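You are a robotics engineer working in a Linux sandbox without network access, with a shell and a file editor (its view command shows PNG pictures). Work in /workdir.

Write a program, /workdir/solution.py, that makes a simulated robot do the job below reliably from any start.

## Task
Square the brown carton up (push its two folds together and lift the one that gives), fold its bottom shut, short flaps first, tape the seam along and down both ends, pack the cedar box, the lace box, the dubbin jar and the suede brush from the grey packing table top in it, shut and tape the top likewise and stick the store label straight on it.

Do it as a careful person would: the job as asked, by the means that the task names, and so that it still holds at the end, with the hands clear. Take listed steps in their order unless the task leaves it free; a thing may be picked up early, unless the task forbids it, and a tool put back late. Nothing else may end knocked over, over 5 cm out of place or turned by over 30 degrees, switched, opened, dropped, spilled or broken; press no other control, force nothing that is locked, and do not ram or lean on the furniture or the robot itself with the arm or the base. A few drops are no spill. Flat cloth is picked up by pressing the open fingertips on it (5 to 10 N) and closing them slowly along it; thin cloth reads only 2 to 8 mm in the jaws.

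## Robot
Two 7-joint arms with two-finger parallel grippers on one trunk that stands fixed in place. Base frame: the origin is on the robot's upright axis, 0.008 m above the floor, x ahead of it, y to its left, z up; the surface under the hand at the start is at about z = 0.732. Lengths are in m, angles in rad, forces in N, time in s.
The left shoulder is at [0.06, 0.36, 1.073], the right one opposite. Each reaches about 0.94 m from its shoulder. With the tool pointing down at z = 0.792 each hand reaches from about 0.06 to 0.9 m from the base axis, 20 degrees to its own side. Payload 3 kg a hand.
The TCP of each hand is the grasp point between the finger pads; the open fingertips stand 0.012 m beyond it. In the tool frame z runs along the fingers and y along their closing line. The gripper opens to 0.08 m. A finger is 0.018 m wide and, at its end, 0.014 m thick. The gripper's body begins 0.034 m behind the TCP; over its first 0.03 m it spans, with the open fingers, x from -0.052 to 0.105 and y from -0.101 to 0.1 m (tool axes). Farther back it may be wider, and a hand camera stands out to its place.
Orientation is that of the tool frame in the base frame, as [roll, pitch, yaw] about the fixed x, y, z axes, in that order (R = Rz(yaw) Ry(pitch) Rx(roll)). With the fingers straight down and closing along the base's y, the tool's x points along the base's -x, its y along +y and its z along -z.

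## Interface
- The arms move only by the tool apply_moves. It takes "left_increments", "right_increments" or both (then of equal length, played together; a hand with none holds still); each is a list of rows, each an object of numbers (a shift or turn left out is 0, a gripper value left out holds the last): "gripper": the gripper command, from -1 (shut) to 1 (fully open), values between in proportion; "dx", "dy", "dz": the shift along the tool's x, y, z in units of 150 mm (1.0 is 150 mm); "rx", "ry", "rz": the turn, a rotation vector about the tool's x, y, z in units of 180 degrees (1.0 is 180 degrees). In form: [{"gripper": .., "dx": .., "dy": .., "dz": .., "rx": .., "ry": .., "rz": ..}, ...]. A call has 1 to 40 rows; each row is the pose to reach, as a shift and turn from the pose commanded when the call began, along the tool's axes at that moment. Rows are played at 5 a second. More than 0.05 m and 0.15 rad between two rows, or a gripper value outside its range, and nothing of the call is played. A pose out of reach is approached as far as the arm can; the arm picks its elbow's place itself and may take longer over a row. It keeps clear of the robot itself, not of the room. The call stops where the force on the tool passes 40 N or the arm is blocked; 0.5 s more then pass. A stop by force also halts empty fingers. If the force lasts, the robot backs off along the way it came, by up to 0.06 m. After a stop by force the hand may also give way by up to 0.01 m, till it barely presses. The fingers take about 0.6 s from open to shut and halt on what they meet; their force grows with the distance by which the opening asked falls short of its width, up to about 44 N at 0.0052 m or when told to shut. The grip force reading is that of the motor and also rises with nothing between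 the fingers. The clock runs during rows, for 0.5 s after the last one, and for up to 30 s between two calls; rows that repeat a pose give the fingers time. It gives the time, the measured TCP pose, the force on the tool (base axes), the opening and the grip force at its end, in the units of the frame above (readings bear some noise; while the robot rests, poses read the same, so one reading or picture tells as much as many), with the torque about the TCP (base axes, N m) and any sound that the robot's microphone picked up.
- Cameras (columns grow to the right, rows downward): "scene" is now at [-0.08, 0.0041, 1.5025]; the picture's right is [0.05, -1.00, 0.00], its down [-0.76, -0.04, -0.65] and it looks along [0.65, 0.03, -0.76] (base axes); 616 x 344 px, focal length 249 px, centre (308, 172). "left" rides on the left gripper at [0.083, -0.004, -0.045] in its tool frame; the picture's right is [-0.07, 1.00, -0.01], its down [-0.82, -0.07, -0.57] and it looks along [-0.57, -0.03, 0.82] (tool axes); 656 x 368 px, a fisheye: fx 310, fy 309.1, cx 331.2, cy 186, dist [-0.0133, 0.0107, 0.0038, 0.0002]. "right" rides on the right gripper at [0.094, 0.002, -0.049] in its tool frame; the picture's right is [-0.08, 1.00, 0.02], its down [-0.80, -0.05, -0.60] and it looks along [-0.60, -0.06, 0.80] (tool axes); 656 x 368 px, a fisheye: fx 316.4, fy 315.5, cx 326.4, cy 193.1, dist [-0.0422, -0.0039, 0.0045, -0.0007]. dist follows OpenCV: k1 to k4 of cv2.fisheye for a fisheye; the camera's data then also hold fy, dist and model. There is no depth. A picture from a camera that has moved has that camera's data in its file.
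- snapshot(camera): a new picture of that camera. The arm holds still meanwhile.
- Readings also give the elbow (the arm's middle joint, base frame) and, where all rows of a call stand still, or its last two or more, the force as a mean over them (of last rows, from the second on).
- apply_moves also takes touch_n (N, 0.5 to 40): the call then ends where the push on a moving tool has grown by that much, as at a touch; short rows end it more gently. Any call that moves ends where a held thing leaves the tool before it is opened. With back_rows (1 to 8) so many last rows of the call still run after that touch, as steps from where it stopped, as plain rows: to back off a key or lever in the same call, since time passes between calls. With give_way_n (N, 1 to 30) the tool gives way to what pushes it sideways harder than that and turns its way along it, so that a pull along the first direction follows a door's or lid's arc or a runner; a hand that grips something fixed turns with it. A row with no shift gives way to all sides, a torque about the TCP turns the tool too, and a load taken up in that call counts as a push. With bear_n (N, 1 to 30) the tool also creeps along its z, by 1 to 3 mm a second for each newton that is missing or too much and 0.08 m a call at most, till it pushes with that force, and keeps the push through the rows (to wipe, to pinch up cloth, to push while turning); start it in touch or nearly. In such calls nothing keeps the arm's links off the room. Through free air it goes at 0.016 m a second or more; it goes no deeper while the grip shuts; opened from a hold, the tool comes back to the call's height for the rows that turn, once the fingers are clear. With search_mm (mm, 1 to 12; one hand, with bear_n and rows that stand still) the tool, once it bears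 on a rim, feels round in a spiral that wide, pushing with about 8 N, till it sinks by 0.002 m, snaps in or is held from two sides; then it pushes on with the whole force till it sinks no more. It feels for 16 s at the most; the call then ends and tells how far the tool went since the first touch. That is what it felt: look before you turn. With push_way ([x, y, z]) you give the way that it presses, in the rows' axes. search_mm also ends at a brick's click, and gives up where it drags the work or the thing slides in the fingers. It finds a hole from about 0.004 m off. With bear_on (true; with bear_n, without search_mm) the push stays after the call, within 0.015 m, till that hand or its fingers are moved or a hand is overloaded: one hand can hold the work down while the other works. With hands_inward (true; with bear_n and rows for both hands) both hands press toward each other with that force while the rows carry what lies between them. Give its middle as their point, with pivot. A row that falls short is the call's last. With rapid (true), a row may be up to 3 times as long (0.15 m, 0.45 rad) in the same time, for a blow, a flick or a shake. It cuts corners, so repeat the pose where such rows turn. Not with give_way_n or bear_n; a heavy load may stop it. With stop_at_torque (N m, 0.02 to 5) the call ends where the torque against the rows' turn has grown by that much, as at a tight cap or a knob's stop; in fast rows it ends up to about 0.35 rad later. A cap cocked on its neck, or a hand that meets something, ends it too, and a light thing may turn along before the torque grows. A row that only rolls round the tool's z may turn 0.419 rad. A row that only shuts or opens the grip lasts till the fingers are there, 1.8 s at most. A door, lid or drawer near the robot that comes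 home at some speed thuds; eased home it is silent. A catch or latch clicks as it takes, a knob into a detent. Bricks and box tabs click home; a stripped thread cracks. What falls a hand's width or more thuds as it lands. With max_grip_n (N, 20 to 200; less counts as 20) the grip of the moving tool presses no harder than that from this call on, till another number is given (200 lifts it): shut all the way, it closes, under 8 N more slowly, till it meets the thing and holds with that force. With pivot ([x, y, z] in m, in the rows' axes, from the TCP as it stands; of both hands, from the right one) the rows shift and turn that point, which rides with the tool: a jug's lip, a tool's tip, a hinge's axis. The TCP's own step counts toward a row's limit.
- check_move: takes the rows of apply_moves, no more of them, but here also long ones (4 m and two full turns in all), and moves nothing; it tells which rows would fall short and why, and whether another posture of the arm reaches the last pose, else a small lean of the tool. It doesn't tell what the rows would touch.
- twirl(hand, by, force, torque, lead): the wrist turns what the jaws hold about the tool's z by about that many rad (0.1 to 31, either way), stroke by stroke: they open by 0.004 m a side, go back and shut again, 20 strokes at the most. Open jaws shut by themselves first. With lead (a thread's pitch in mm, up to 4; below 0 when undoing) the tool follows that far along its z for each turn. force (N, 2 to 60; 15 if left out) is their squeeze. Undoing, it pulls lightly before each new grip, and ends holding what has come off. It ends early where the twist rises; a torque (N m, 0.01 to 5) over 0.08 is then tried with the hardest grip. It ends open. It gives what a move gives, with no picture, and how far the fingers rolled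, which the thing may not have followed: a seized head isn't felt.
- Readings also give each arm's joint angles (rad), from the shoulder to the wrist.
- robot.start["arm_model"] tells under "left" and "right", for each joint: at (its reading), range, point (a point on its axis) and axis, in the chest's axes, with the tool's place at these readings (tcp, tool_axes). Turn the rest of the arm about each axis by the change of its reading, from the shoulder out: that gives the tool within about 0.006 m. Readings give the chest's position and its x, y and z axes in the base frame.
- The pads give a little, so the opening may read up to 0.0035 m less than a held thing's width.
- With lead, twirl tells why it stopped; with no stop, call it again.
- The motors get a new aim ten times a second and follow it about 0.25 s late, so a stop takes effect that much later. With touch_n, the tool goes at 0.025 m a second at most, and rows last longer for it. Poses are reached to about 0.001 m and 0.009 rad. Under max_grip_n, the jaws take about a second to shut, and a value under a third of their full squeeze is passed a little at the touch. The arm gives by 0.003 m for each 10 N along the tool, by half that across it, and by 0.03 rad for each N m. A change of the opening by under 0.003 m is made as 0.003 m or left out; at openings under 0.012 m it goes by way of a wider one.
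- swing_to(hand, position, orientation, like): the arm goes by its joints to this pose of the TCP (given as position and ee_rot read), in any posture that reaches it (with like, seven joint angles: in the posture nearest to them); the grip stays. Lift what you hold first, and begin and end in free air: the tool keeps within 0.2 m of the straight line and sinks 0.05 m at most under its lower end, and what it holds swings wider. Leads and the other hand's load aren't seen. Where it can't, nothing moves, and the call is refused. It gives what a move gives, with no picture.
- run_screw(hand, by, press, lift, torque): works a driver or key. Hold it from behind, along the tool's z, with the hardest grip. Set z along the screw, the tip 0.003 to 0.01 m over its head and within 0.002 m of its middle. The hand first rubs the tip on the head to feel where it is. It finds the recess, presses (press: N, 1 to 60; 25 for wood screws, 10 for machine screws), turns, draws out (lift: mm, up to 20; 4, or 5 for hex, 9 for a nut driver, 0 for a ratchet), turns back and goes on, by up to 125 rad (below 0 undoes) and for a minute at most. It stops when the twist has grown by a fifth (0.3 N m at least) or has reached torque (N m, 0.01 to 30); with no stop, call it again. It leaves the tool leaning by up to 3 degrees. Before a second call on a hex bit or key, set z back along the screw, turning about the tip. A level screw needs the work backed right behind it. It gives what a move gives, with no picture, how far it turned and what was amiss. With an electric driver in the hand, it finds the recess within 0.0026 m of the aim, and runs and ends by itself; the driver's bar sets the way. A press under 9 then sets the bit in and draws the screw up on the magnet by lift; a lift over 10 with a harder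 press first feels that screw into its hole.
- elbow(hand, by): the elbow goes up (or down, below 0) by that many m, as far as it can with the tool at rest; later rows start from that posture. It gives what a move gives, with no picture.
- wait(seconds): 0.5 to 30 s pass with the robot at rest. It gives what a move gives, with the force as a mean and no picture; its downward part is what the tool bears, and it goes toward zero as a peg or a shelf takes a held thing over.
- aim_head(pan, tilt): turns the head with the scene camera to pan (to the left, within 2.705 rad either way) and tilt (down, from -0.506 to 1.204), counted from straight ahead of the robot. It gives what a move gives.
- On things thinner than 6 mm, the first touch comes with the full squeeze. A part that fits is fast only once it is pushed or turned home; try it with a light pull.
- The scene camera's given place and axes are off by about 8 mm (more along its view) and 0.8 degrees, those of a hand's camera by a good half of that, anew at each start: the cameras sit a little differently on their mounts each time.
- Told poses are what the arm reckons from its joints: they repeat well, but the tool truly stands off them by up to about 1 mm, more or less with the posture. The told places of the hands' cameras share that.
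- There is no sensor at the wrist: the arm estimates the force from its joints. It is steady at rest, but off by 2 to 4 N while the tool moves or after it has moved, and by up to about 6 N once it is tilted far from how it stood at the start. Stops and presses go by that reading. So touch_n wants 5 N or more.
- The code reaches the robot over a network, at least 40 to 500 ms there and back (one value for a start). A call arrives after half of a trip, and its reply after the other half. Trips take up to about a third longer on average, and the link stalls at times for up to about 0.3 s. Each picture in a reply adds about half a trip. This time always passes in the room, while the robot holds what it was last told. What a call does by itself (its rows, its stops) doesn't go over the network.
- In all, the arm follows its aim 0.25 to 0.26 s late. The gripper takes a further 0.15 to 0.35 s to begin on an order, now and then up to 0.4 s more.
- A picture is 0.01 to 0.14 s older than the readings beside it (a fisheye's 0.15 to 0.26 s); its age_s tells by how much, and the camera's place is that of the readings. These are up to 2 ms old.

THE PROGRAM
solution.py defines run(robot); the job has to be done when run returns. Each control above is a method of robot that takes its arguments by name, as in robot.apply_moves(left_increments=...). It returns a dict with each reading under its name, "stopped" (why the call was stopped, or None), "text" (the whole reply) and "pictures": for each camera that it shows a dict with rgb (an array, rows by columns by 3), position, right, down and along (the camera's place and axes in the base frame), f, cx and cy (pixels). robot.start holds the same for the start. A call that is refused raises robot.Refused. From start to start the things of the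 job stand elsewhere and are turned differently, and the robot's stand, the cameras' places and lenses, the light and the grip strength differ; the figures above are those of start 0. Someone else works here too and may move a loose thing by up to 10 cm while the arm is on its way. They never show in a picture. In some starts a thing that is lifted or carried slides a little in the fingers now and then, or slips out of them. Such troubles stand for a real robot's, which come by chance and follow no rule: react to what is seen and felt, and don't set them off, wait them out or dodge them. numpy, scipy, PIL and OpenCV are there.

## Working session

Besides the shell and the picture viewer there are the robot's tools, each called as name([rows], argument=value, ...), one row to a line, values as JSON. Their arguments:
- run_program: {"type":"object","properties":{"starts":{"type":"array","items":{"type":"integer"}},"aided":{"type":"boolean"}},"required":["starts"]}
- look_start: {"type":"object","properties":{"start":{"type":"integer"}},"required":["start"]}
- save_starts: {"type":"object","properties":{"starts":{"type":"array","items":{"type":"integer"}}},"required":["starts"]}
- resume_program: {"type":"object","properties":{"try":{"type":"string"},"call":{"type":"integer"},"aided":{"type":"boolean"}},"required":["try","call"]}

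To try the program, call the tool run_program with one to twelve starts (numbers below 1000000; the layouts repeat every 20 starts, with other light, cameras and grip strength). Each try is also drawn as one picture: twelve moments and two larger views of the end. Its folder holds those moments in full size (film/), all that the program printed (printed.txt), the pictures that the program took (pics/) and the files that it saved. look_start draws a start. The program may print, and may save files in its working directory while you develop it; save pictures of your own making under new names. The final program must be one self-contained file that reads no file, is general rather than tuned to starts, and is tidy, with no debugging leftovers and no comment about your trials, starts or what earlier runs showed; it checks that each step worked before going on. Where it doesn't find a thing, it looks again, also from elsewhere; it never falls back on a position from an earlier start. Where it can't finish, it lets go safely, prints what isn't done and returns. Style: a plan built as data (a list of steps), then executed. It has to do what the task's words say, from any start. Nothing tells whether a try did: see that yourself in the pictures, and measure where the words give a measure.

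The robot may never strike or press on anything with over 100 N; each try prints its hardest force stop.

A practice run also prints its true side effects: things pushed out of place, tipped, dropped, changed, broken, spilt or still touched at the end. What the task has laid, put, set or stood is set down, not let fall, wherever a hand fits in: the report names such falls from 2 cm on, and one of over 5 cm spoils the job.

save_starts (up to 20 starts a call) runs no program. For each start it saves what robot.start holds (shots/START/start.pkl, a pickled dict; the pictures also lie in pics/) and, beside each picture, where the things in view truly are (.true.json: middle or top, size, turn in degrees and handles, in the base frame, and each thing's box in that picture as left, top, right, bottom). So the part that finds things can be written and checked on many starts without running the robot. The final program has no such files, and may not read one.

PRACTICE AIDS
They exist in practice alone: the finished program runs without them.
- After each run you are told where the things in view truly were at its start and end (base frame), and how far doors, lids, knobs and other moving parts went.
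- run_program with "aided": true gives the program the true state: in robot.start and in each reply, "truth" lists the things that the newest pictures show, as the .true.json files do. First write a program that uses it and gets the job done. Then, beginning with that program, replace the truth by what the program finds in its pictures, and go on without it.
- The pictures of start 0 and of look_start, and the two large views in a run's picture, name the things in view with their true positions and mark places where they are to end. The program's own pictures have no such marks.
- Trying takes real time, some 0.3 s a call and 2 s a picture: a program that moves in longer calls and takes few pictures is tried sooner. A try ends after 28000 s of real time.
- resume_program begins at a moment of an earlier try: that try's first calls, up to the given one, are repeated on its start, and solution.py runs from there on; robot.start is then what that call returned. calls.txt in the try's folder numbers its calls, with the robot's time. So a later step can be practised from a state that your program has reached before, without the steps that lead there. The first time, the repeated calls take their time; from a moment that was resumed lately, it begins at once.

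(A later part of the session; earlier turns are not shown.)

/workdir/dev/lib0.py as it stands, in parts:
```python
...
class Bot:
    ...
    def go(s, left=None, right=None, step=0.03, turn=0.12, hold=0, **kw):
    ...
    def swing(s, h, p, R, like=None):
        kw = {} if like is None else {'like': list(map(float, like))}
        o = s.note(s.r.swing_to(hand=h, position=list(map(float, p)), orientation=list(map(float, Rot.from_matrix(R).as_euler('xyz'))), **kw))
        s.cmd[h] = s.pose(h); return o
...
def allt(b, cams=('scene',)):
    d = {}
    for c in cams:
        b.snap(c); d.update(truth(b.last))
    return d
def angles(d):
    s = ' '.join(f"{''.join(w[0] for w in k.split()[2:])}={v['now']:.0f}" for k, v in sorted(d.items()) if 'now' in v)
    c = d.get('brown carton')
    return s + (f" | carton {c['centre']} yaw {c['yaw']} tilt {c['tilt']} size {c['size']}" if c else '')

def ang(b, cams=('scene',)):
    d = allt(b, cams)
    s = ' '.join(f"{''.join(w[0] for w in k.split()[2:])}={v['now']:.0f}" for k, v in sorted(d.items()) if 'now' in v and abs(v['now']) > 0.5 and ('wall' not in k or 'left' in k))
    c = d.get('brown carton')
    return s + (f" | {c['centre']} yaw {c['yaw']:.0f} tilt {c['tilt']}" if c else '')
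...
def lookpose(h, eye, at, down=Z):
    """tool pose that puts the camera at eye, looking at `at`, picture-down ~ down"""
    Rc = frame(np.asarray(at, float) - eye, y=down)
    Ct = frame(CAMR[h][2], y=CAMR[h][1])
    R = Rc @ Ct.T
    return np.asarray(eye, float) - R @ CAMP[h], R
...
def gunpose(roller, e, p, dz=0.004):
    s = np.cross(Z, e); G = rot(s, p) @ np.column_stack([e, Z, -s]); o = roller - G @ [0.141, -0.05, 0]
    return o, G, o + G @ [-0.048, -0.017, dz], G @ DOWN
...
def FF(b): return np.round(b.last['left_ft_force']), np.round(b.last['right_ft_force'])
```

```bash
cd /workdir/dev; tail -4 ../runs/025_start14/calls.txt; cat > e14.py <<'E'
def tape_truth(d): return {k: v for k, v in d.items() if not any(w in k for w in ('brown', 'box', 'jar', 'brush', 'leaflet', 'store', 'table'))}
def run(robot):
    b = Bot(robot); b.cmd['left'] = (b.cmd['left'][0] - 0.006 * Z, b.cmd['left'][1])
    e = X; top = np.array([0.6225, -0.0055, 0.9135]); r = 0.0125
    def G(x, z, p=88): return (*gunpose(top + x * e + z * Z, e, p)[2:], 0)
    W = 0.1135; Ht = 0.0035
    b.go(right=[G(W + r + 0.02, -0.05)], step=0.015); b.go(right=[G(W + r + 0.003, -0.05)], step=0.006)
    b.go(right=[G(W + r - 0.006, -0.05)], step=0.003, hold=2); print('press', *FF(b), ang(b))
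    b.go(right=[G(W + r - 0.006, -0.025)], step=0.005, hold=1); print('up', *FF(b), ang(b))
    b.go(right=[G(W + r - 0.006, Ht - 0.002)], step=0.005, hold=1); print('up', *FF(b), ang(b))
    b.go(right=[G(W - 0.003 + (r - 0.003) * np.cos(a), Ht + (r - 0.003) * np.sin(a)) for a in np.radians([22, 45, 67, 90])], step=0.005, hold=1); print('corner', *FF(b), ang(b))
    b.go(right=[G(0.07, Ht + r - 0.003)], step=0.005, hold=1); print('top', *FF(b), ang(b))
    b.go(right=[G(0.02, Ht + r - 0.003)], step=0.005, hold=1); print('top', *FF(b), ang(b)); print(b.last['text'][:200])
    print(tape_truth(allt(b, ('scene', 'left', 'right'))))
E
cat lib0.py e14.py > ../solution.py
```

```text
117 204.3 s apply_moves
118 209.7 s apply_moves
119 209.7 s snapshot
120 209.8 s snapshot
```

resume_program(try="025_start14", call=118, aided=true)

```text
start 14: the program ran to its end; ended at 226 s after 17 calls; force stops 0; side effects: kit carton back bottom is still touched; kit carton front bottom is still touched; kit gun is still touched; picture: runs/026_start14/film.png
truly, at the start (base frame, m): brown carton middle [0.674, 0.004, 0.739], turned -76.0 degrees; cedar box middle [0.731, 0.35, 0.755], turned 171.0 degrees; brown carton inside top [0.631, -0.007, 0.815], turned -76.0 degrees; lace box middle [0.765, 0.243, 0.75], turned 123.0 degrees; dubbin jar middle [0.424, 0.099, 0.759], turned -125.0 degrees; suede brush middle [0.583, 0.23, 0.753], turned -171.0 degrees; store label middle [0.383, -0.528, 0.812], turned -118.0 degrees; brown carton back bottom flap middle [0.624, -0.163, 0.748], turned to 0.0 degrees (shut 90.0, open 0.0); red tape gun middle [0.55, -0.37, 0.766], turned -44.0 degrees; brown carton back wall middle [0.71, -0.142, 0.748],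 turned to 178.0 degrees (shut 90.0, open 0.0); brown carton left bottom flap middle [0.583, 0.017, 0.745], turned to 0.0 degrees (shut 90.0, open 0.0); brown carton left wall middle [0.666, 0.038, 0.745], turned to 2.0 degrees (shut 90.0, open 0.0); brown carton front bottom flap middle [0.588, -0.018, 0.739], turned to 0.0 degrees (shut 90.0, open 0.0); brown carton left top flap middle [0.748, 0.058, 0.745], turned to 0.0 degrees (shut 90.0, open 0.0); brown carton back top flap middle [0.797, -0.12, 0.748], turned to 0.0 degrees (shut 90.0, open 0.0); brown carton front top flap middle [0.76, 0.025, 0.739], turned to 0.0 degrees (shut 90.0, open 0.0)
truly, at the end (base frame, m): brown carton middle [0.62, -0.082, 0.863], turned 0.0 degrees; cedar box middle [0.731, 0.35, 0.755], turned 171.0 degrees; dubbin jar middle [0.424, 0.099, 0.759], turned -125.0 degrees; suede brush middle [0.583, 0.229, 0.753], turned -171.0 degrees; store label middle [0.383, -0.528, 0.812], turned -118.0 degrees; brown carton left bottom flap middle [0.549, -0.007, 0.91], turned to 90.0 degrees (shut 90.0, open 0.0); red tape gun middle [0.688, -0.005, 1.071], turned 8.0 degrees; brown carton front bottom flap middle [0.62, -0.044, 0.914], turned to 90.3 degrees (shut 90.0, open 0.0); brown carton back bottom flap middle [0.626, 0.033, 0.914], turned to 90.3 degrees (shut 90.0, open 0.0); brown carton left wall middle [0.511, -0.006, 0.863], turned to 87.6 degrees (shut 90.0, open 0.0); brown carton back wall middle [0.625, 0.071, 0.863], turned to 92.4 degrees (shut 90.0, open 0.0); brown carton left top flap middle [0.511, -0.006, 0.778], turned to -0.0 degrees (shut 90.0, open 0.0); leaflet middle [0.961, -0.103, 0.87], turned -89.0 degrees
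truly, parts that move: brown carton back bottom flap turns from 90 (shut) to 0 (open) degrees: 0 at the start, 0 to 90.3 on the way, 90.3 at the end; brown carton back wall turns from 90 (shut) to 0 (open) degrees: 178 at the start, 92.4 to 178 on the way, 92.4 at the end; brown carton left bottom flap turns from 90 (shut) to 0 (open) degrees: 0 at the start, 0 to 97.2 on the way, 90 at the end; brown carton left wall turns from 90 (shut) to 0 (open) degrees: 2 at the start, 2 to 87.6 on the way, 87.6 at the end; brown carton front bottom flap turns from 90 (shut) to 0 (open) degrees: 0 at the start, 0 to 90.3 on the way, 90.3 at the end; brown carton left top flap turns from 90 (shut) to 0 (open) degrees: 0 at the start, 0 to 0 on the way, -0 at the end; brown carton back top flap turns from 90 (shut) to 0 (open) degrees: 0 at the start, -1.3 to 1 on the way, -1.3 at the end; brown carton front top flap turns from 90 (shut) to 0 (open) degrees: 0 at the start, 0 to 4.6 on the way, 4.5 at the end
press [-3. -2. 22.] [ 5. -1. -1.] bbf=90 fbf=90 ftf=4 lbf=90 lw=88 rbf=90 | [0.62, -0.082, 0.863] yaw 0 tilt 90
up [-3. -2. 22.] [ 5. -1. -0.] bbf=90 fbf=90 ftf=4 lbf=90 lw=88 rbf=90 | [0.62, -0.082, 0.863] yaw 0 tilt 90
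up [-3. -3. 22.] [ 2. -2.  1.] bbf=90 fbf=90 ftf=4 lbf=90 lw=88 rbf=90 | [0.62, -0.082, 0.863] yaw 0 tilt 90
corner [-3. -2. 22.] [ 1.  0. -1.] bbf=90 fbf=90 ftf=4 lbf=90 lw=88 rbf=90 | [0.62, -0.082, 0.863] yaw 0 tilt 90
top [-3. -3. 22.] [ 2. -0. -1.] bbf=90 fbf=90 ftf=4 lbf=90 lw=88 rbf=90 | [0.62, -0.082, 0.863] yaw 0 tilt 90
top [-2. -3. 22.] [ 2. -0. -1.] bbf=90 fbf=90 ftf=4 lbf=90 lw=88 rbf=90 | [0.62, -0.082, 0.863] yaw 0 tilt 90
taken
{'red tape gun': {'name': 'red tape gun', 'centre': [0.688, -0.005, 1.071], 'size': [0.307, 0.125, 0.058], 'yaw': 8.0, 'tilt': 90, 'foot_top_z': [0.915, 1.227], 'handles': [[0.668, -0.005, 1.164]]}}
```

```bash
cd /workdir; ls; ls dev; ls runs | tail -30; ls runs/026_start14 runs/026_start14/pics runs/026_start14/film
```

```text
dev
pics
runs
shots
solution.py
start0
cam.py
col.py
e1.py
e10.py
e11.py
e12.py
e13.py
e14.py
e2.py
e2b.py
e3.py
e4.py
e5.py
e6.py
e7.py
e8.py
e9.py
k1.py
k2.py
k3.py
kin.py
lay.py
lib0.py
m.py
sq.py
002_start0
003_start16
004_start0
005_start9
006_start9
007_start9
008_start9
009_start9
010_start0
011_start0
012_start10
013_start10
014_start10
015_start10
015_start9
016_start10
017_start14
018_start14
019_start14
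020_start14
021_start14
022_start14
023_start14
024_start14
025_start14
026_start14
runs/026_start14:
calls.txt
film
film.png
pics
printed.txt
solution.py

runs/026_start14/film:
00_157s.png
01_166s.png
02_176s.png
03_196s.png
04_210s.png
05_214s.png
06_216s.png
07_218s.png
08_220s.png
09_225s.png
10_225s.png
11_226s.png

runs/026_start14/pics:
157_scene.json
157_scene.png
159_scene.json
159_scene.png
161_scene.json
161_scene.png
163_scene.json
163_scene.png
165_scene.json
165_scene.png
167_scene.json
167_scene.png
168_scene.json
168_scene.png
169_left.json
169_left.png
170_right.json
170_right.png
```

```bash
cd /workdir; cat dev/lib0.py; cat dev/e13.py; cat dev/e14.py
```

```text
import numpy as np, cv2, json, pickle
from scipy.spatial.transform import Rotation as Rot, Slerp
np.set_printoptions(precision=4, suppress=True, linewidth=160)
X, Y, Z = np.eye(3)
def unit(v):
    v = np.asarray(v, float); return v / np.linalg.norm(v)
def rot(axis, deg): return Rot.from_rotvec(unit(axis) * np.radians(deg)).as_matrix()
def frame(z, y=None, x=None):
    z = unit(z)
    if y is not None:
        y = unit(np.asarray(y, float) - np.dot(y, z) * z); x = np.cross(y, z)
    else:
        x = unit(np.asarray(x, float) - np.dot(x, z) * z); y = np.cross(z, x)
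    return np.column_stack([x, y, z])
DOWN = frame(-Z, y=Y)
class Stop(Exception): pass
class Bot:
    strict = True
    def __init__(s, robot):
        s.r = robot; s.last = robot.start; s.cmd = {}; s.grip = {}; s.n = 0
        for h in ('left', 'right'): s.cmd[h] = s.pose(h)
    def pose(s, h):
        return np.array(s.last[h + '_position']), Rot.from_euler('xyz', s.last[h + '_ee_rot']).as_matrix()
    def note(s, o):
        s.last = {**s.last, **o}; return o
    def rows(s, paths, step=0.03, turn=0.12, hold=0):
        """paths: hand -> list of (p, R, grip)"""
        n = len(next(iter(paths.values())))
        cur = {h: s.cmd[h] for h in paths}; out = {h: [] for h in paths}
        for i in range(n):
            k = 1
            for h in paths:
                p, R, g = paths[h][i]; p0, R0 = cur[h]
                k = max(k, int(np.ceil(np.linalg.norm(p - p0) / step - 1e-9)), int(np.ceil(Rot.from_matrix(R0.T @ R).magnitude() / turn - 1e-9)))
            for h in paths:
                p, R, g = paths[h][i]; p0, R0 = cur[h]; rv = Rot.from_matrix(R0.T @ R).as_rotvec()
                for j in range(1, k + 1):
                    out[h].append((p0 + (p - p0) * j / k, R0 @ Rot.from_rotvec(rv * j / k).as_matrix(), g))
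                cur[h] = (p, R)
        for h in out: out[h] += [out[h][-1]] * hold
        return out
    def enc(s, h, rows):
        p0, R0 = s.cmd[h]; res = []
        for p, R, g in rows:
            d = R0.T @ (p - p0) / 0.15; r = Rot.from_matrix(R0.T @ R).as_rotvec() / np.pi
            row = dict(zip(('dx', 'dy', 'dz', 'rx', 'ry', 'rz'), map(float, [*d, *r])))
            if g is not None: row['gripper'] = float(np.clip(g / 0.04 - 1, -1, 1))
            res.append(row)
        return res
    def go(s, left=None, right=None, step=0.03, turn=0.12, hold=0, **kw):
        paths = {h: [(np.array(w[0], float), w[1], w[2] if len(w) > 2 else None) for w in p] for h, p in (('left', left), ('right', right)) if p is not None}
        rows = s.rows(paths, step, turn, hold); n = len(next(iter(rows.values()))); i = 0
        while i < n:
            j = min(n, i + 40)
            while j > i + 1 and any(Rot.from_matrix(s.cmd[h][1].T @ r[1]).magnitude() > 2.9 for h in rows for r in rows[h][i:j]): j -= 1
            o = s.note(s.r.apply_moves(**{h + '_increments': s.enc(h, rows[h][i:j]) for h in rows}, **kw))
            for h in rows:
                s.cmd[h] = rows[h][j - 1][:2]
                p, R = s.pose(h)
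                if o['stopped'] or np.linalg.norm(p - s.cmd[h][0]) > 0.012 or Rot.from_matrix(R.T @ s.cmd[h][1]).magnitude() > 0.08:
                    print('  !!', h, 'stopped', (o['stopped'] or '')[:90], 'err', p - s.cmd[h][0], round(Rot.from_matrix(R.T @ s.cmd[h][1]).magnitude(), 3), '')
                    s.cmd[h] = (p, R)
            if o['stopped'] and 'touch_n' not in kw and s.strict: raise Stop()
            if o['stopped']: break
            i = j
        return o
    def swing(s, h, p, R, like=None):
        kw = {} if like is None else {'like': list(map(float, like))}
        o = s.note(s.r.swing_to(hand=h, position=list(map(float, p)), orientation=list(map(float, Rot.from_matrix(R).as_euler('xyz'))), **kw))
        s.cmd[h] = s.pose(h); return o
    def snap(s, cam):
        return s.note(s.r.snapshot(camera=cam))['pictures'][cam]
    def show(s, tag=''):
        o = s.last
        print(f"[{tag}] t={o['time_s']}", *[f"{h[0]}: p={np.array(o[h+'_position'])} F={np.array(o[h+'_ft_force']).round(1)} w={o[h+'_gripper_width']}" for h in ('left', 'right')])
def truth(o):
    t = o['truth']
    if isinstance(t, dict): t = t.get('things', t)
    return {x['name']: x for x in t}
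def allt(b, cams=('scene',)):
    d = {}
    for c in cams:
        b.snap(c); d.update(truth(b.last))
    return d
def angles(d):
    s = ' '.join(f"{''.join(w[0] for w in k.split()[2:])}={v['now']:.0f}" for k, v in sorted(d.items()) if 'now' in v)
    c = d.get('brown carton')
    return s + (f" | carton {c['centre']} yaw {c['yaw']} tilt {c['tilt']} size {c['size']}" if c else '')

def ang(b, cams=('scene',)):
    d = allt(b, cams)
    s = ' '.join(f"{''.join(w[0] for w in k.split()[2:])}={v['now']:.0f}" for k, v in sorted(d.items()) if 'now' in v and abs(v['now']) > 0.5 and ('wall' not in k or 'left' in k))
    c = d.get('brown carton')
    return s + (f" | {c['centre']} yaw {c['yaw']:.0f} tilt {c['tilt']}" if c else '')
CAMP = {'left': np.array([0.083, -0.004, -0.045]), 'right': np.array([0.094, 0.002, -0.049])}
CAMR = {'left': np.array([[-0.07, 1, -0.01], [-0.82, -0.07, -0.57], [-0.57, -0.03, 0.82]]), 'right': np.array([[-0.08, 1, 0.02], [-0.8, -0.05, -0.6], [-0.6, -0.06, 0.8]])}
def lookpose(h, eye, at, down=Z):
    """tool pose that puts the camera at eye, looking at `at`, picture-down ~ down"""
    Rc = frame(np.asarray(at, float) - eye, y=down)
    Ct = frame(CAMR[h][2], y=CAMR[h][1])
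    R = Rc @ Ct.T
    return np.asarray(eye, float) - R @ CAMP[h], R
def cen(d, k): return np.array(d['brown carton' + (' ' + k if k else '')]['centre'])
def lean(d, deg, x): return frame(d * np.sin(np.radians(deg)) - Z * np.cos(np.radians(deg)), x=x)
def gunpose(roller, e, p, dz=0.004):
    s = np.cross(Z, e); G = rot(s, p) @ np.column_stack([e, Z, -s]); o = roller - G @ [0.141, -0.05, 0]
    return o, G, o + G @ [-0.048, -0.017, dz], G @ DOWN
def arc(H, n, a, r, off=0.0175):
    s, c = np.sin(np.radians(a)), np.cos(np.radians(a))
    return H + r * (s * n + c * Z) + off * (-c * n + s * Z)
def FF(b): return np.round(b.last['left_ft_force']), np.round(b.last['right_ft_force'])
def shut_paths(top, e):
    s = np.cross(Z, e); Rh = lean(e, 0, s); R1 = lean(rot(Z, -15) @ s, 33, rot(Z, -15) @ -s)
    hold = lambda z: (top + 0.038 * s + z * Z, Rh, 0.08)
    H1 = top - 0.075 * s + 0.065 * e; H2 = top + 0.075 * s - 0.065 * e
    f1 = lambda a, off=0.0: (arc(H1, s, a, np.interp(a, [0, 12, 35, 55, 90], [0.083, 0.079, 0.077, 0.074, 0.070]), off + np.interp(a, [0, 40, 55, 90], [0.0, 0.0035, 0.0045, 0.014])) - R1 @ [-0.009, 0, 0.011], R1, 0)
    def f2(a, off=0.0):
        R = rot(e, -np.interp(a, [0, 50, 85], [33, 30, 0])) @ lean(e, 30, -e)
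        return (arc(H2, -s, a, np.interp(a, [0, 12, 35, 55, 90], [0.077, 0.074, 0.074, 0.075, 0.075]), off + 0.0035) - R @ [0.009, 0, 0.011], R, 0)
    return hold, f1, f2
def run(robot):
    b = Bot(robot); d = allt(b, ('scene', 'left'))
    L, Rr = cen(d, 'left wall'), cen(d, 'right wall'); e = unit(Rr - L); s = np.cross(Z, e); top = (L + Rr) / 2 + 0.0505 * Z; print(top, e)
    hold, f1, f2 = shut_paths(top, e)
    b.go(left=[hold(0.13), hold(0.05)], right=[f1(0, 0.06), f1(0, 0.025)]); b.go(left=[hold(0.004)], step=0.01)
    b.go(right=[f1(a) for a in (0, 12, 24, 36, 48)], step=0.006, hold=1); b.go(left=[hold(0.13)], step=0.015)
    b.go(right=[f1(a) for a in (60, 75, 90)] + [f1(90, -0.005)], step=0.006, hold=1); print(*FF(b), ang(b))
    b.go(left=[(f2(0, 0.03)[0] + 0.08 * Z, *f2(0)[1:]), f2(0, 0.03)])
    for a in (0, 24, 48, 72, 90):
        b.go(left=[f2(max(a - 12, 0)), f2(a)], step=0.006, turn=0.06, hold=1); print(a, *FF(b), ang(b))
    b.go(left=[f2(90, -0.008)], step=0.003, hold=1)
    b.go(right=[(f1(90)[0] + 0.03 * Z - 0.02 * s, *f1(90)[1:]), ([0.58, -0.33, 1.0], DOWN, 0.06)]); d = allt(b, ('scene', 'left', 'right')); print(*FF(b), angles(d))
    g = d['red tape gun']; G = rot(Z, g['yaw']); R = G @ DOWN; p = np.array(g['centre']) + G @ [-0.048, -0.017, 0.004]
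    b.go(right=[(p + 0.1 * Z, R, 0.06), (p + 0.03 * Z, R, 0.06)]); b.go(right=[(p, R, 0.06)], step=0.006); b.go(right=[(p, R, 0)], hold=4)
    b.go(right=[(p + 0.2 * Z, R, 0)]); print(b.last['right_gripper_width'])
    b.go(right=[(*gunpose(top + 0.15 * e - 0.2 * s + 0.03 * Z, e, 88)[2:], 0), (*gunpose(top + 0.15 * e + 0.0 * Z, e, 88)[2:], 0)], hold=2); d = allt(b, ('scene', 'left')); print(*FF(b), d['red tape gun'], b.last['right_joint angles'])
def tape_truth(d): return {k: v for k, v in d.items() if not any(w in k for w in ('brown', 'box', 'jar', 'brush', 'leaflet', 'store', 'table'))}
def run(robot):
    b = Bot(robot); b.cmd['left'] = (b.cmd['left'][0] - 0.006 * Z, b.cmd['left'][1])
    e = X; top = np.array([0.6225, -0.0055, 0.9135]); r = 0.0125
    def G(x, z, p=88): return (*gunpose(top + x * e + z * Z, e, p)[2:], 0)
    W = 0.1135; Ht = 0.0035
    b.go(right=[G(W + r + 0.02, -0.05)], step=0.015); b.go(right=[G(W + r + 0.003, -0.05)], step=0.006)
    b.go(right=[G(W + r - 0.006, -0.05)], step=0.003, hold=2); print('press', *FF(b), ang(b))
    b.go(right=[G(W + r - 0.006, -0.025)], step=0.005, hold=1); print('up', *FF(b), ang(b))
    b.go(right=[G(W + r - 0.006, Ht - 0.002)], step=0.005, hold=1); print('up', *FF(b), ang(b))
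    b.go(right=[G(W - 0.003 + (r - 0.003) * np.cos(a), Ht + (r - 0.003) * np.sin(a)) for a in np.radians([22, 45, 67, 90])], step=0.005, hold=1); print('corner', *FF(b), ang(b))
    b.go(right=[G(0.07, Ht + r - 0.003)], step=0.005, hold=1); print('top', *FF(b), ang(b))
    b.go(right=[G(0.02, Ht + r - 0.003)], step=0.005, hold=1); print('top', *FF(b), ang(b)); print(b.last['text'][:200])
    print(tape_truth(allt(b, ('scene', 'left', 'right'))))
```

```bash
cd /workdir; cat runs/026_start14/printed.txt | cut -c1-400; cat dev/m.py; python dev/m.py /tmp/a.png 2 1.3 runs/026_start14/pics/168_scene.png runs/026_start14/pics/169_left.png runs/026_start14/pics/170_right.png runs/026_start14/pics/159_scene.png
```

```text
press [-3. -2. 22.] [ 5. -1. -1.] bbf=90 fbf=90 ftf=4 lbf=90 lw=88 rbf=90 | [0.62, -0.082, 0.863] yaw 0 tilt 90
up [-3. -2. 22.] [ 5. -1. -0.] bbf=90 fbf=90 ftf=4 lbf=90 lw=88 rbf=90 | [0.62, -0.082, 0.863] yaw 0 tilt 90
up [-3. -3. 22.] [ 2. -2.  1.] bbf=90 fbf=90 ftf=4 lbf=90 lw=88 rbf=90 | [0.62, -0.082, 0.863] yaw 0 tilt 90
corner [-3. -2. 22.] [ 1.  0. -1.] bbf=90 fbf=90 ftf=4 lbf=90 lw=88 rbf=90 | [0.62, -0.082, 0.863] yaw 0 tilt 90
top [-3. -3. 22.] [ 2. -0. -1.] bbf=90 fbf=90 ftf=4 lbf=90 lw=88 rbf=90 | [0.62, -0.082, 0.863] yaw 0 tilt 90
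top [-2. -3. 22.] [ 2. -0. -1.] bbf=90 fbf=90 ftf=4 lbf=90 lw=88 rbf=90 | [0.62, -0.082, 0.863] yaw 0 tilt 90
taken
{'red tape gun': {'name': 'red tape gun', 'centre': [0.688, -0.005, 1.071], 'size': [0.307, 0.125, 0.058], 'yaw': 8.0, 'tilt': 90, 'foot_top_z': [0.915, 1.227], 'handles': [[0.668, -0.005, 1.164]]}}
#!/usr/bin/env python3
"""m.py out cols scale files... : montage"""
import sys
from PIL import Image, ImageDraw
out, cols, sc = sys.argv[1], int(sys.argv[2]), float(sys.argv[3])
fs = sys.argv[4:]
ims = [Image.open(f).convert('RGB') for f in fs]
ims = [im.resize((int(im.width*sc), int(im.height*sc)), Image.LANCZOS) for im in ims]
w = max(i.width for i in ims); h = max(i.height for i in ims)
W = Image.new('RGB', (w*cols, h*((len(ims)+cols-1)//cols)))
for i, im in enumerate(ims):
    ImageDraw.Draw(im).text((3, 3), fs[i].split('/')[-1], fill=(255, 255, 0))
    W.paste(im, ((i % cols)*w, (i//cols)*h))
W.save(out)
```

View /tmp/a.png

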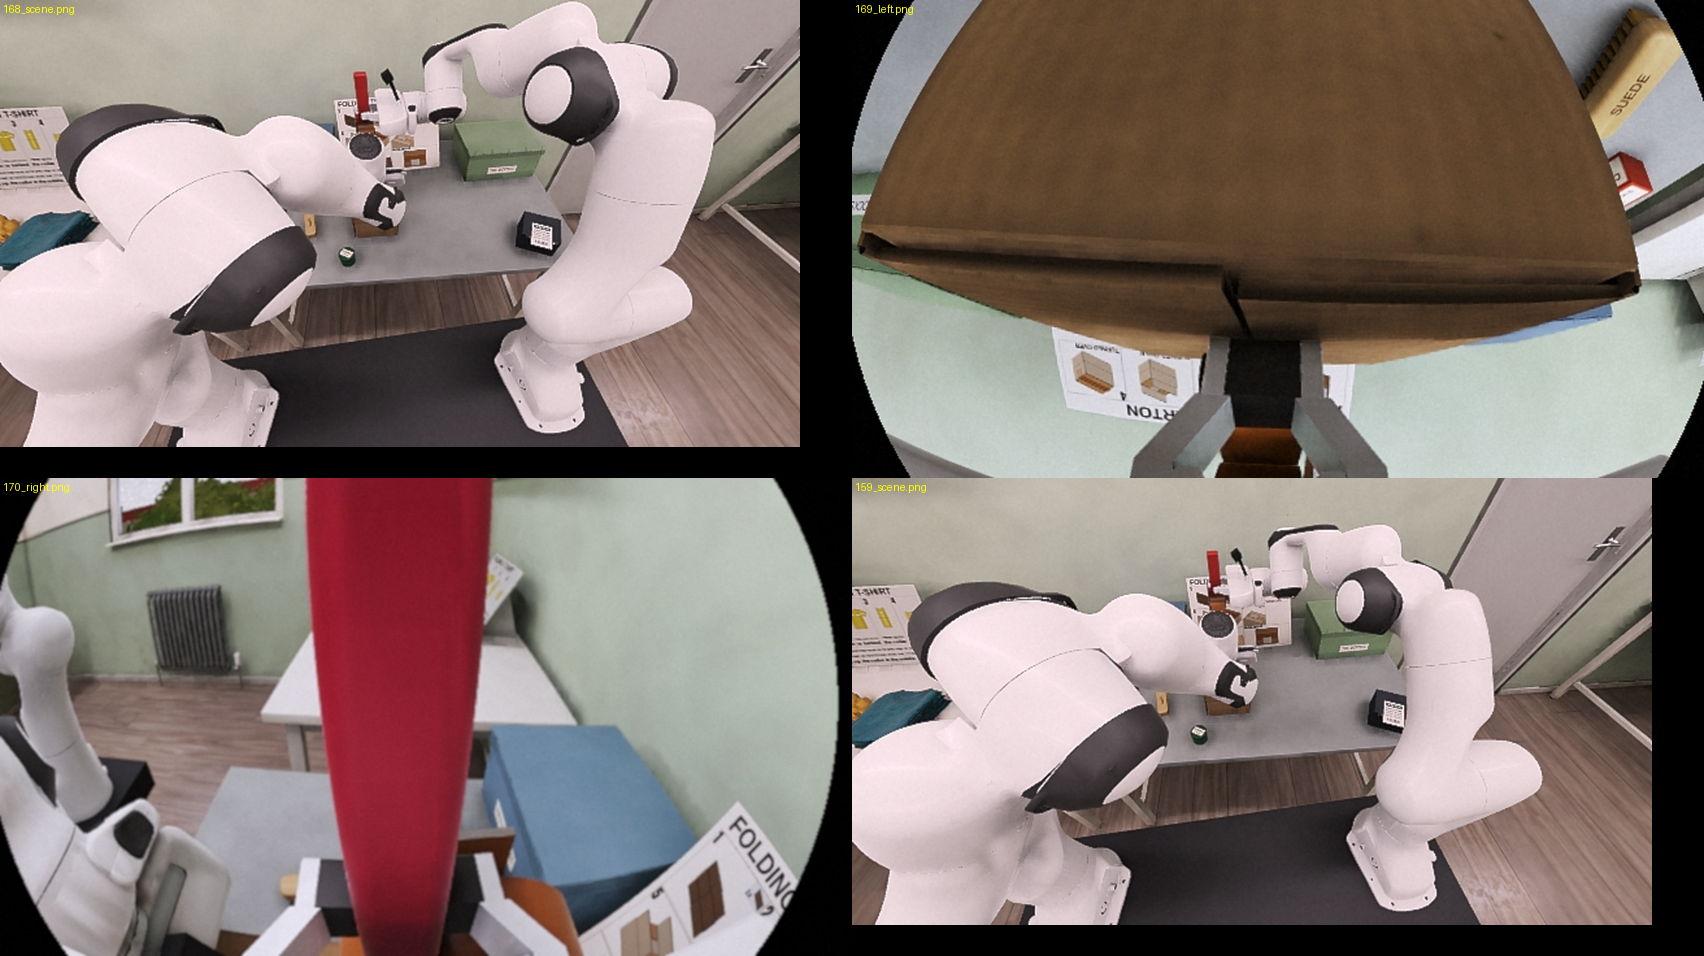

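View /workdir/runs/026_start14/film.png

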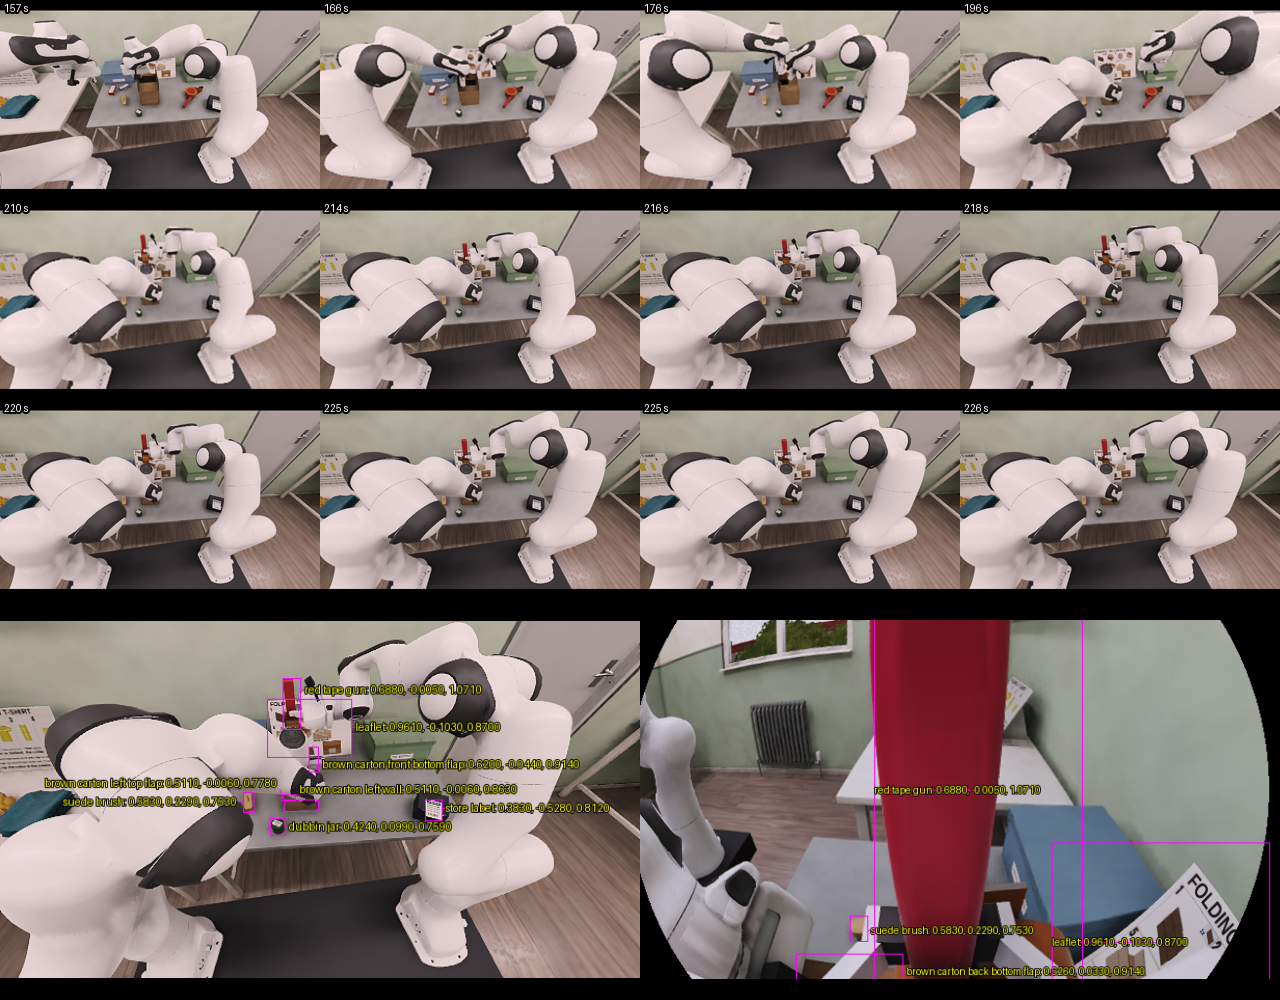

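```bash
cd /workdir; tail -5 runs/026_start14/calls.txt | cut -c1-200; cat > dev/e15.py <<'E'
def tape_truth(d): return {k: v for k, v in d.items() if not any(w in k for w in ('brown', 'box', 'jar', 'brush', 'leaflet', 'store', 'table'))}
def run(robot):
    b = Bot(robot); top = np.array([0.6225, -0.0055, 0.9135])
    p, R = b.cmd['left']
    b.go(left=[(p + 0.03 * Z, R, 0)], step=0.01); print(*FF(b), ang(b))
    b.go(left=[(p + [-0.03, 0.1, 0.1], R, 0)]); print(*FF(b), ang(b))
    for eye, at in (([0.66, 0.14, 1.03], [0.69, 0, 0.91]), ([0.80, 0.13, 0.98], [0.72, 0, 0.89])):
        q, Q = lookpose('left', np.array(eye), at, down=Z)
        b.swing('left', q, Q); d = allt(b, ('left',)); print(angles(d), tape_truth(d))
E
cd dev; cat lib0.py e15.py > ../solution.py
```

```text
131 225.2 s apply_moves
132 225.2 s snapshot
133 225.3 s snapshot
134 225.4 s snapshot
135 225.5 s snapshot
```

resume_program(try="026_start14", call=135, aided=true)

```text
start 14: the program ran to its end; ended at 234 s after 8 calls; force stops 0; side effects: kit gun is still touched; picture: runs/027_start14/film.png
truly, at the start (base frame, m): brown carton middle [0.674, 0.004, 0.739], turned -76.0 degrees; cedar box middle [0.731, 0.35, 0.755], turned 171.0 degrees; brown carton inside top [0.631, -0.007, 0.815], turned -76.0 degrees; lace box middle [0.765, 0.243, 0.75], turned 123.0 degrees; dubbin jar middle [0.424, 0.099, 0.759], turned -125.0 degrees; suede brush middle [0.583, 0.23, 0.753], turned -171.0 degrees; store label middle [0.383, -0.528, 0.812], turned -118.0 degrees; brown carton back bottom flap middle [0.624, -0.163, 0.748], turned to 0.0 degrees (shut 90.0, open 0.0); red tape gun middle [0.55, -0.37, 0.766], turned -44.0 degrees; brown carton back wall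 middle [0.71, -0.142, 0.748], turned to 178.0 degrees (shut 90.0, open 0.0); brown carton left bottom flap middle [0.583, 0.017, 0.745], turned to 0.0 degrees (shut 90.0, open 0.0); brown carton left wall middle [0.666, 0.038, 0.745], turned to 2.0 degrees (shut 90.0, open 0.0); brown carton front bottom flap middle [0.588, -0.018, 0.739], turned to 0.0 degrees (shut 90.0, open 0.0); brown carton left top flap middle [0.748, 0.058, 0.745], turned to 0.0 degrees (shut 90.0, open 0.0); brown carton back top flap middle [0.797, -0.12, 0.748], turned to 0.0 degrees (shut 90.0, open 0.0); brown carton front top flap middle [0.76, 0.025, 0.739], turned to 0.0 degrees (shut 90.0, open 0.0)
truly, at the end (base frame, m): brown carton middle [0.62, -0.081, 0.863], turned 0.0 degrees; cedar box middle [0.731, 0.35, 0.755], turned 171.0 degrees; brown carton inside top [0.62, -0.004, 0.908], turned 0.0 degrees; lace box middle [0.765, 0.243, 0.75], turned 123.0 degrees; dubbin jar middle [0.424, 0.099, 0.759], turned -125.0 degrees; suede brush middle [0.583, 0.229, 0.753], turned -171.0 degrees; store label middle [0.383, -0.528, 0.812], turned -118.0 degrees; red tape gun middle [0.672, -0.025, 1.058], turned -163.0 degrees; brown carton right bottom flap middle [0.696, -0.003, 0.91], turned to 89.8 degrees (shut 90.0, open 0.0); brown carton right wall middle [0.734, -0.004, 0.863], turned to 87.6 degrees (shut 90.0, open 0.0); brown carton back bottom flap middle [0.626, 0.034, 0.914], turned to 90.0 degrees (shut 90.0, open 0.0); brown carton front bottom flap middle [0.62, -0.043, 0.914], turned to 90.1 degrees (shut 90.0, open 0.0); brown carton back wall middle [0.625, 0.073, 0.863], turned to 92.4 degrees (shut 90.0, open 0.0); brown carton right top flap middle [0.734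, -0.004, 0.778], turned to 0.0 degrees (shut 90.0, open 0.0); brown carton left bottom flap middle [0.549, -0.006, 0.91], turned to 89.8 degrees (shut 90.0, open 0.0); brown carton back top flap middle [0.625, 0.073, 0.775], turned to -0.4 degrees (shut 90.0, open 0.0)
truly, parts that move: brown carton back bottom flap turns from 90 (shut) to 0 (open) degrees: 0 at the start, 0 to 90.3 on the way, 90 at the end; brown carton back wall turns from 90 (shut) to 0 (open) degrees: 178 at the start, 92.4 to 178 on the way, 92.4 at the end; brown carton left bottom flap turns from 90 (shut) to 0 (open) degrees: 0 at the start, 0 to 90 on the way, 89.8 at the end; brown carton left wall turns from 90 (shut) to 0 (open) degrees: 2 at the start, 2 to 87.6 on the way, 87.6 at the end; brown carton front bottom flap turns from 90 (shut) to 0 (open) degrees: 0 at the start, 0 to 90.3 on the way, 90.1 at the end; brown carton left top flap turns from 90 (shut) to 0 (open) degrees: 0 at the start, 0 to 0 on the way, -0 at the end; brown carton back top flap turns from 90 (shut) to 0 (open) degrees: 0 at the start, -0.4 to 0 on the way, -0.4 at the end; brown carton front top flap turns from 90 (shut) to 0 (open) degrees: 0 at the start, 0 to 4.5 on the way, 4.5 at the end
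[-1. -2. -1.] [ 2. -0. -0.] bbf=90 fbf=90 lbf=90 lw=88 | [0.62, -0.081, 0.863] yaw 0 tilt 90
[ 0. -3. -0.] [ 1. -2. -0.] bbf=90 fbf=90 lbf=90 lw=88 | [0.62, -0.081, 0.863] yaw 0 tilt 90
bbf=90 btf=-0 bw=92 fbf=90 lbf=90 lw=88 rbf=90 rw=88 | carton [0.62, -0.081, 0.863] yaw 0.0 tilt 90 size [0.22, 0.101, 0.004] {'red tape gun': {'name': 'red tape gun', 'centre': [0.69, -0.015, 1.071], 'size': [0.307, 0.125, 0.058], 'yaw': -78.0, 'tilt': 81, 'foot_top_z': [0.913, 1.229], 'handles': [[0.669, 0.0, 1.163]]}}
bbf=90 btf=-0 bw=92 fbf=90 lbf=90 lw=88 rbf=90 rtf=0 rw=88 | carton [0.62, -0.081, 0.863] yaw 0.0 tilt 90 size [0.22, 0.101, 0.004] {'red tape gun': {'name': 'red tape gun', 'centre': [0.671, -0.024, 1.057], 'size': [0.307, 0.125, 0.058], 'yaw': -163.0, 'tilt': 80, 'foot_top_z': [0.891, 1.223], 'handles': [[0.705, -0.009, 1.145]]}}
```

```bash
cd /workdir; ls runs/027_start14/pics; python dev/m.py /tmp/a.png 2 1.3 runs/027_start14/pics/*.png
```

```text
172_right.json
172_right.png
174_scene.json
174_scene.png
176_scene.json
176_scene.png
178_left.json
178_left.png
180_left.json
180_left.png
```

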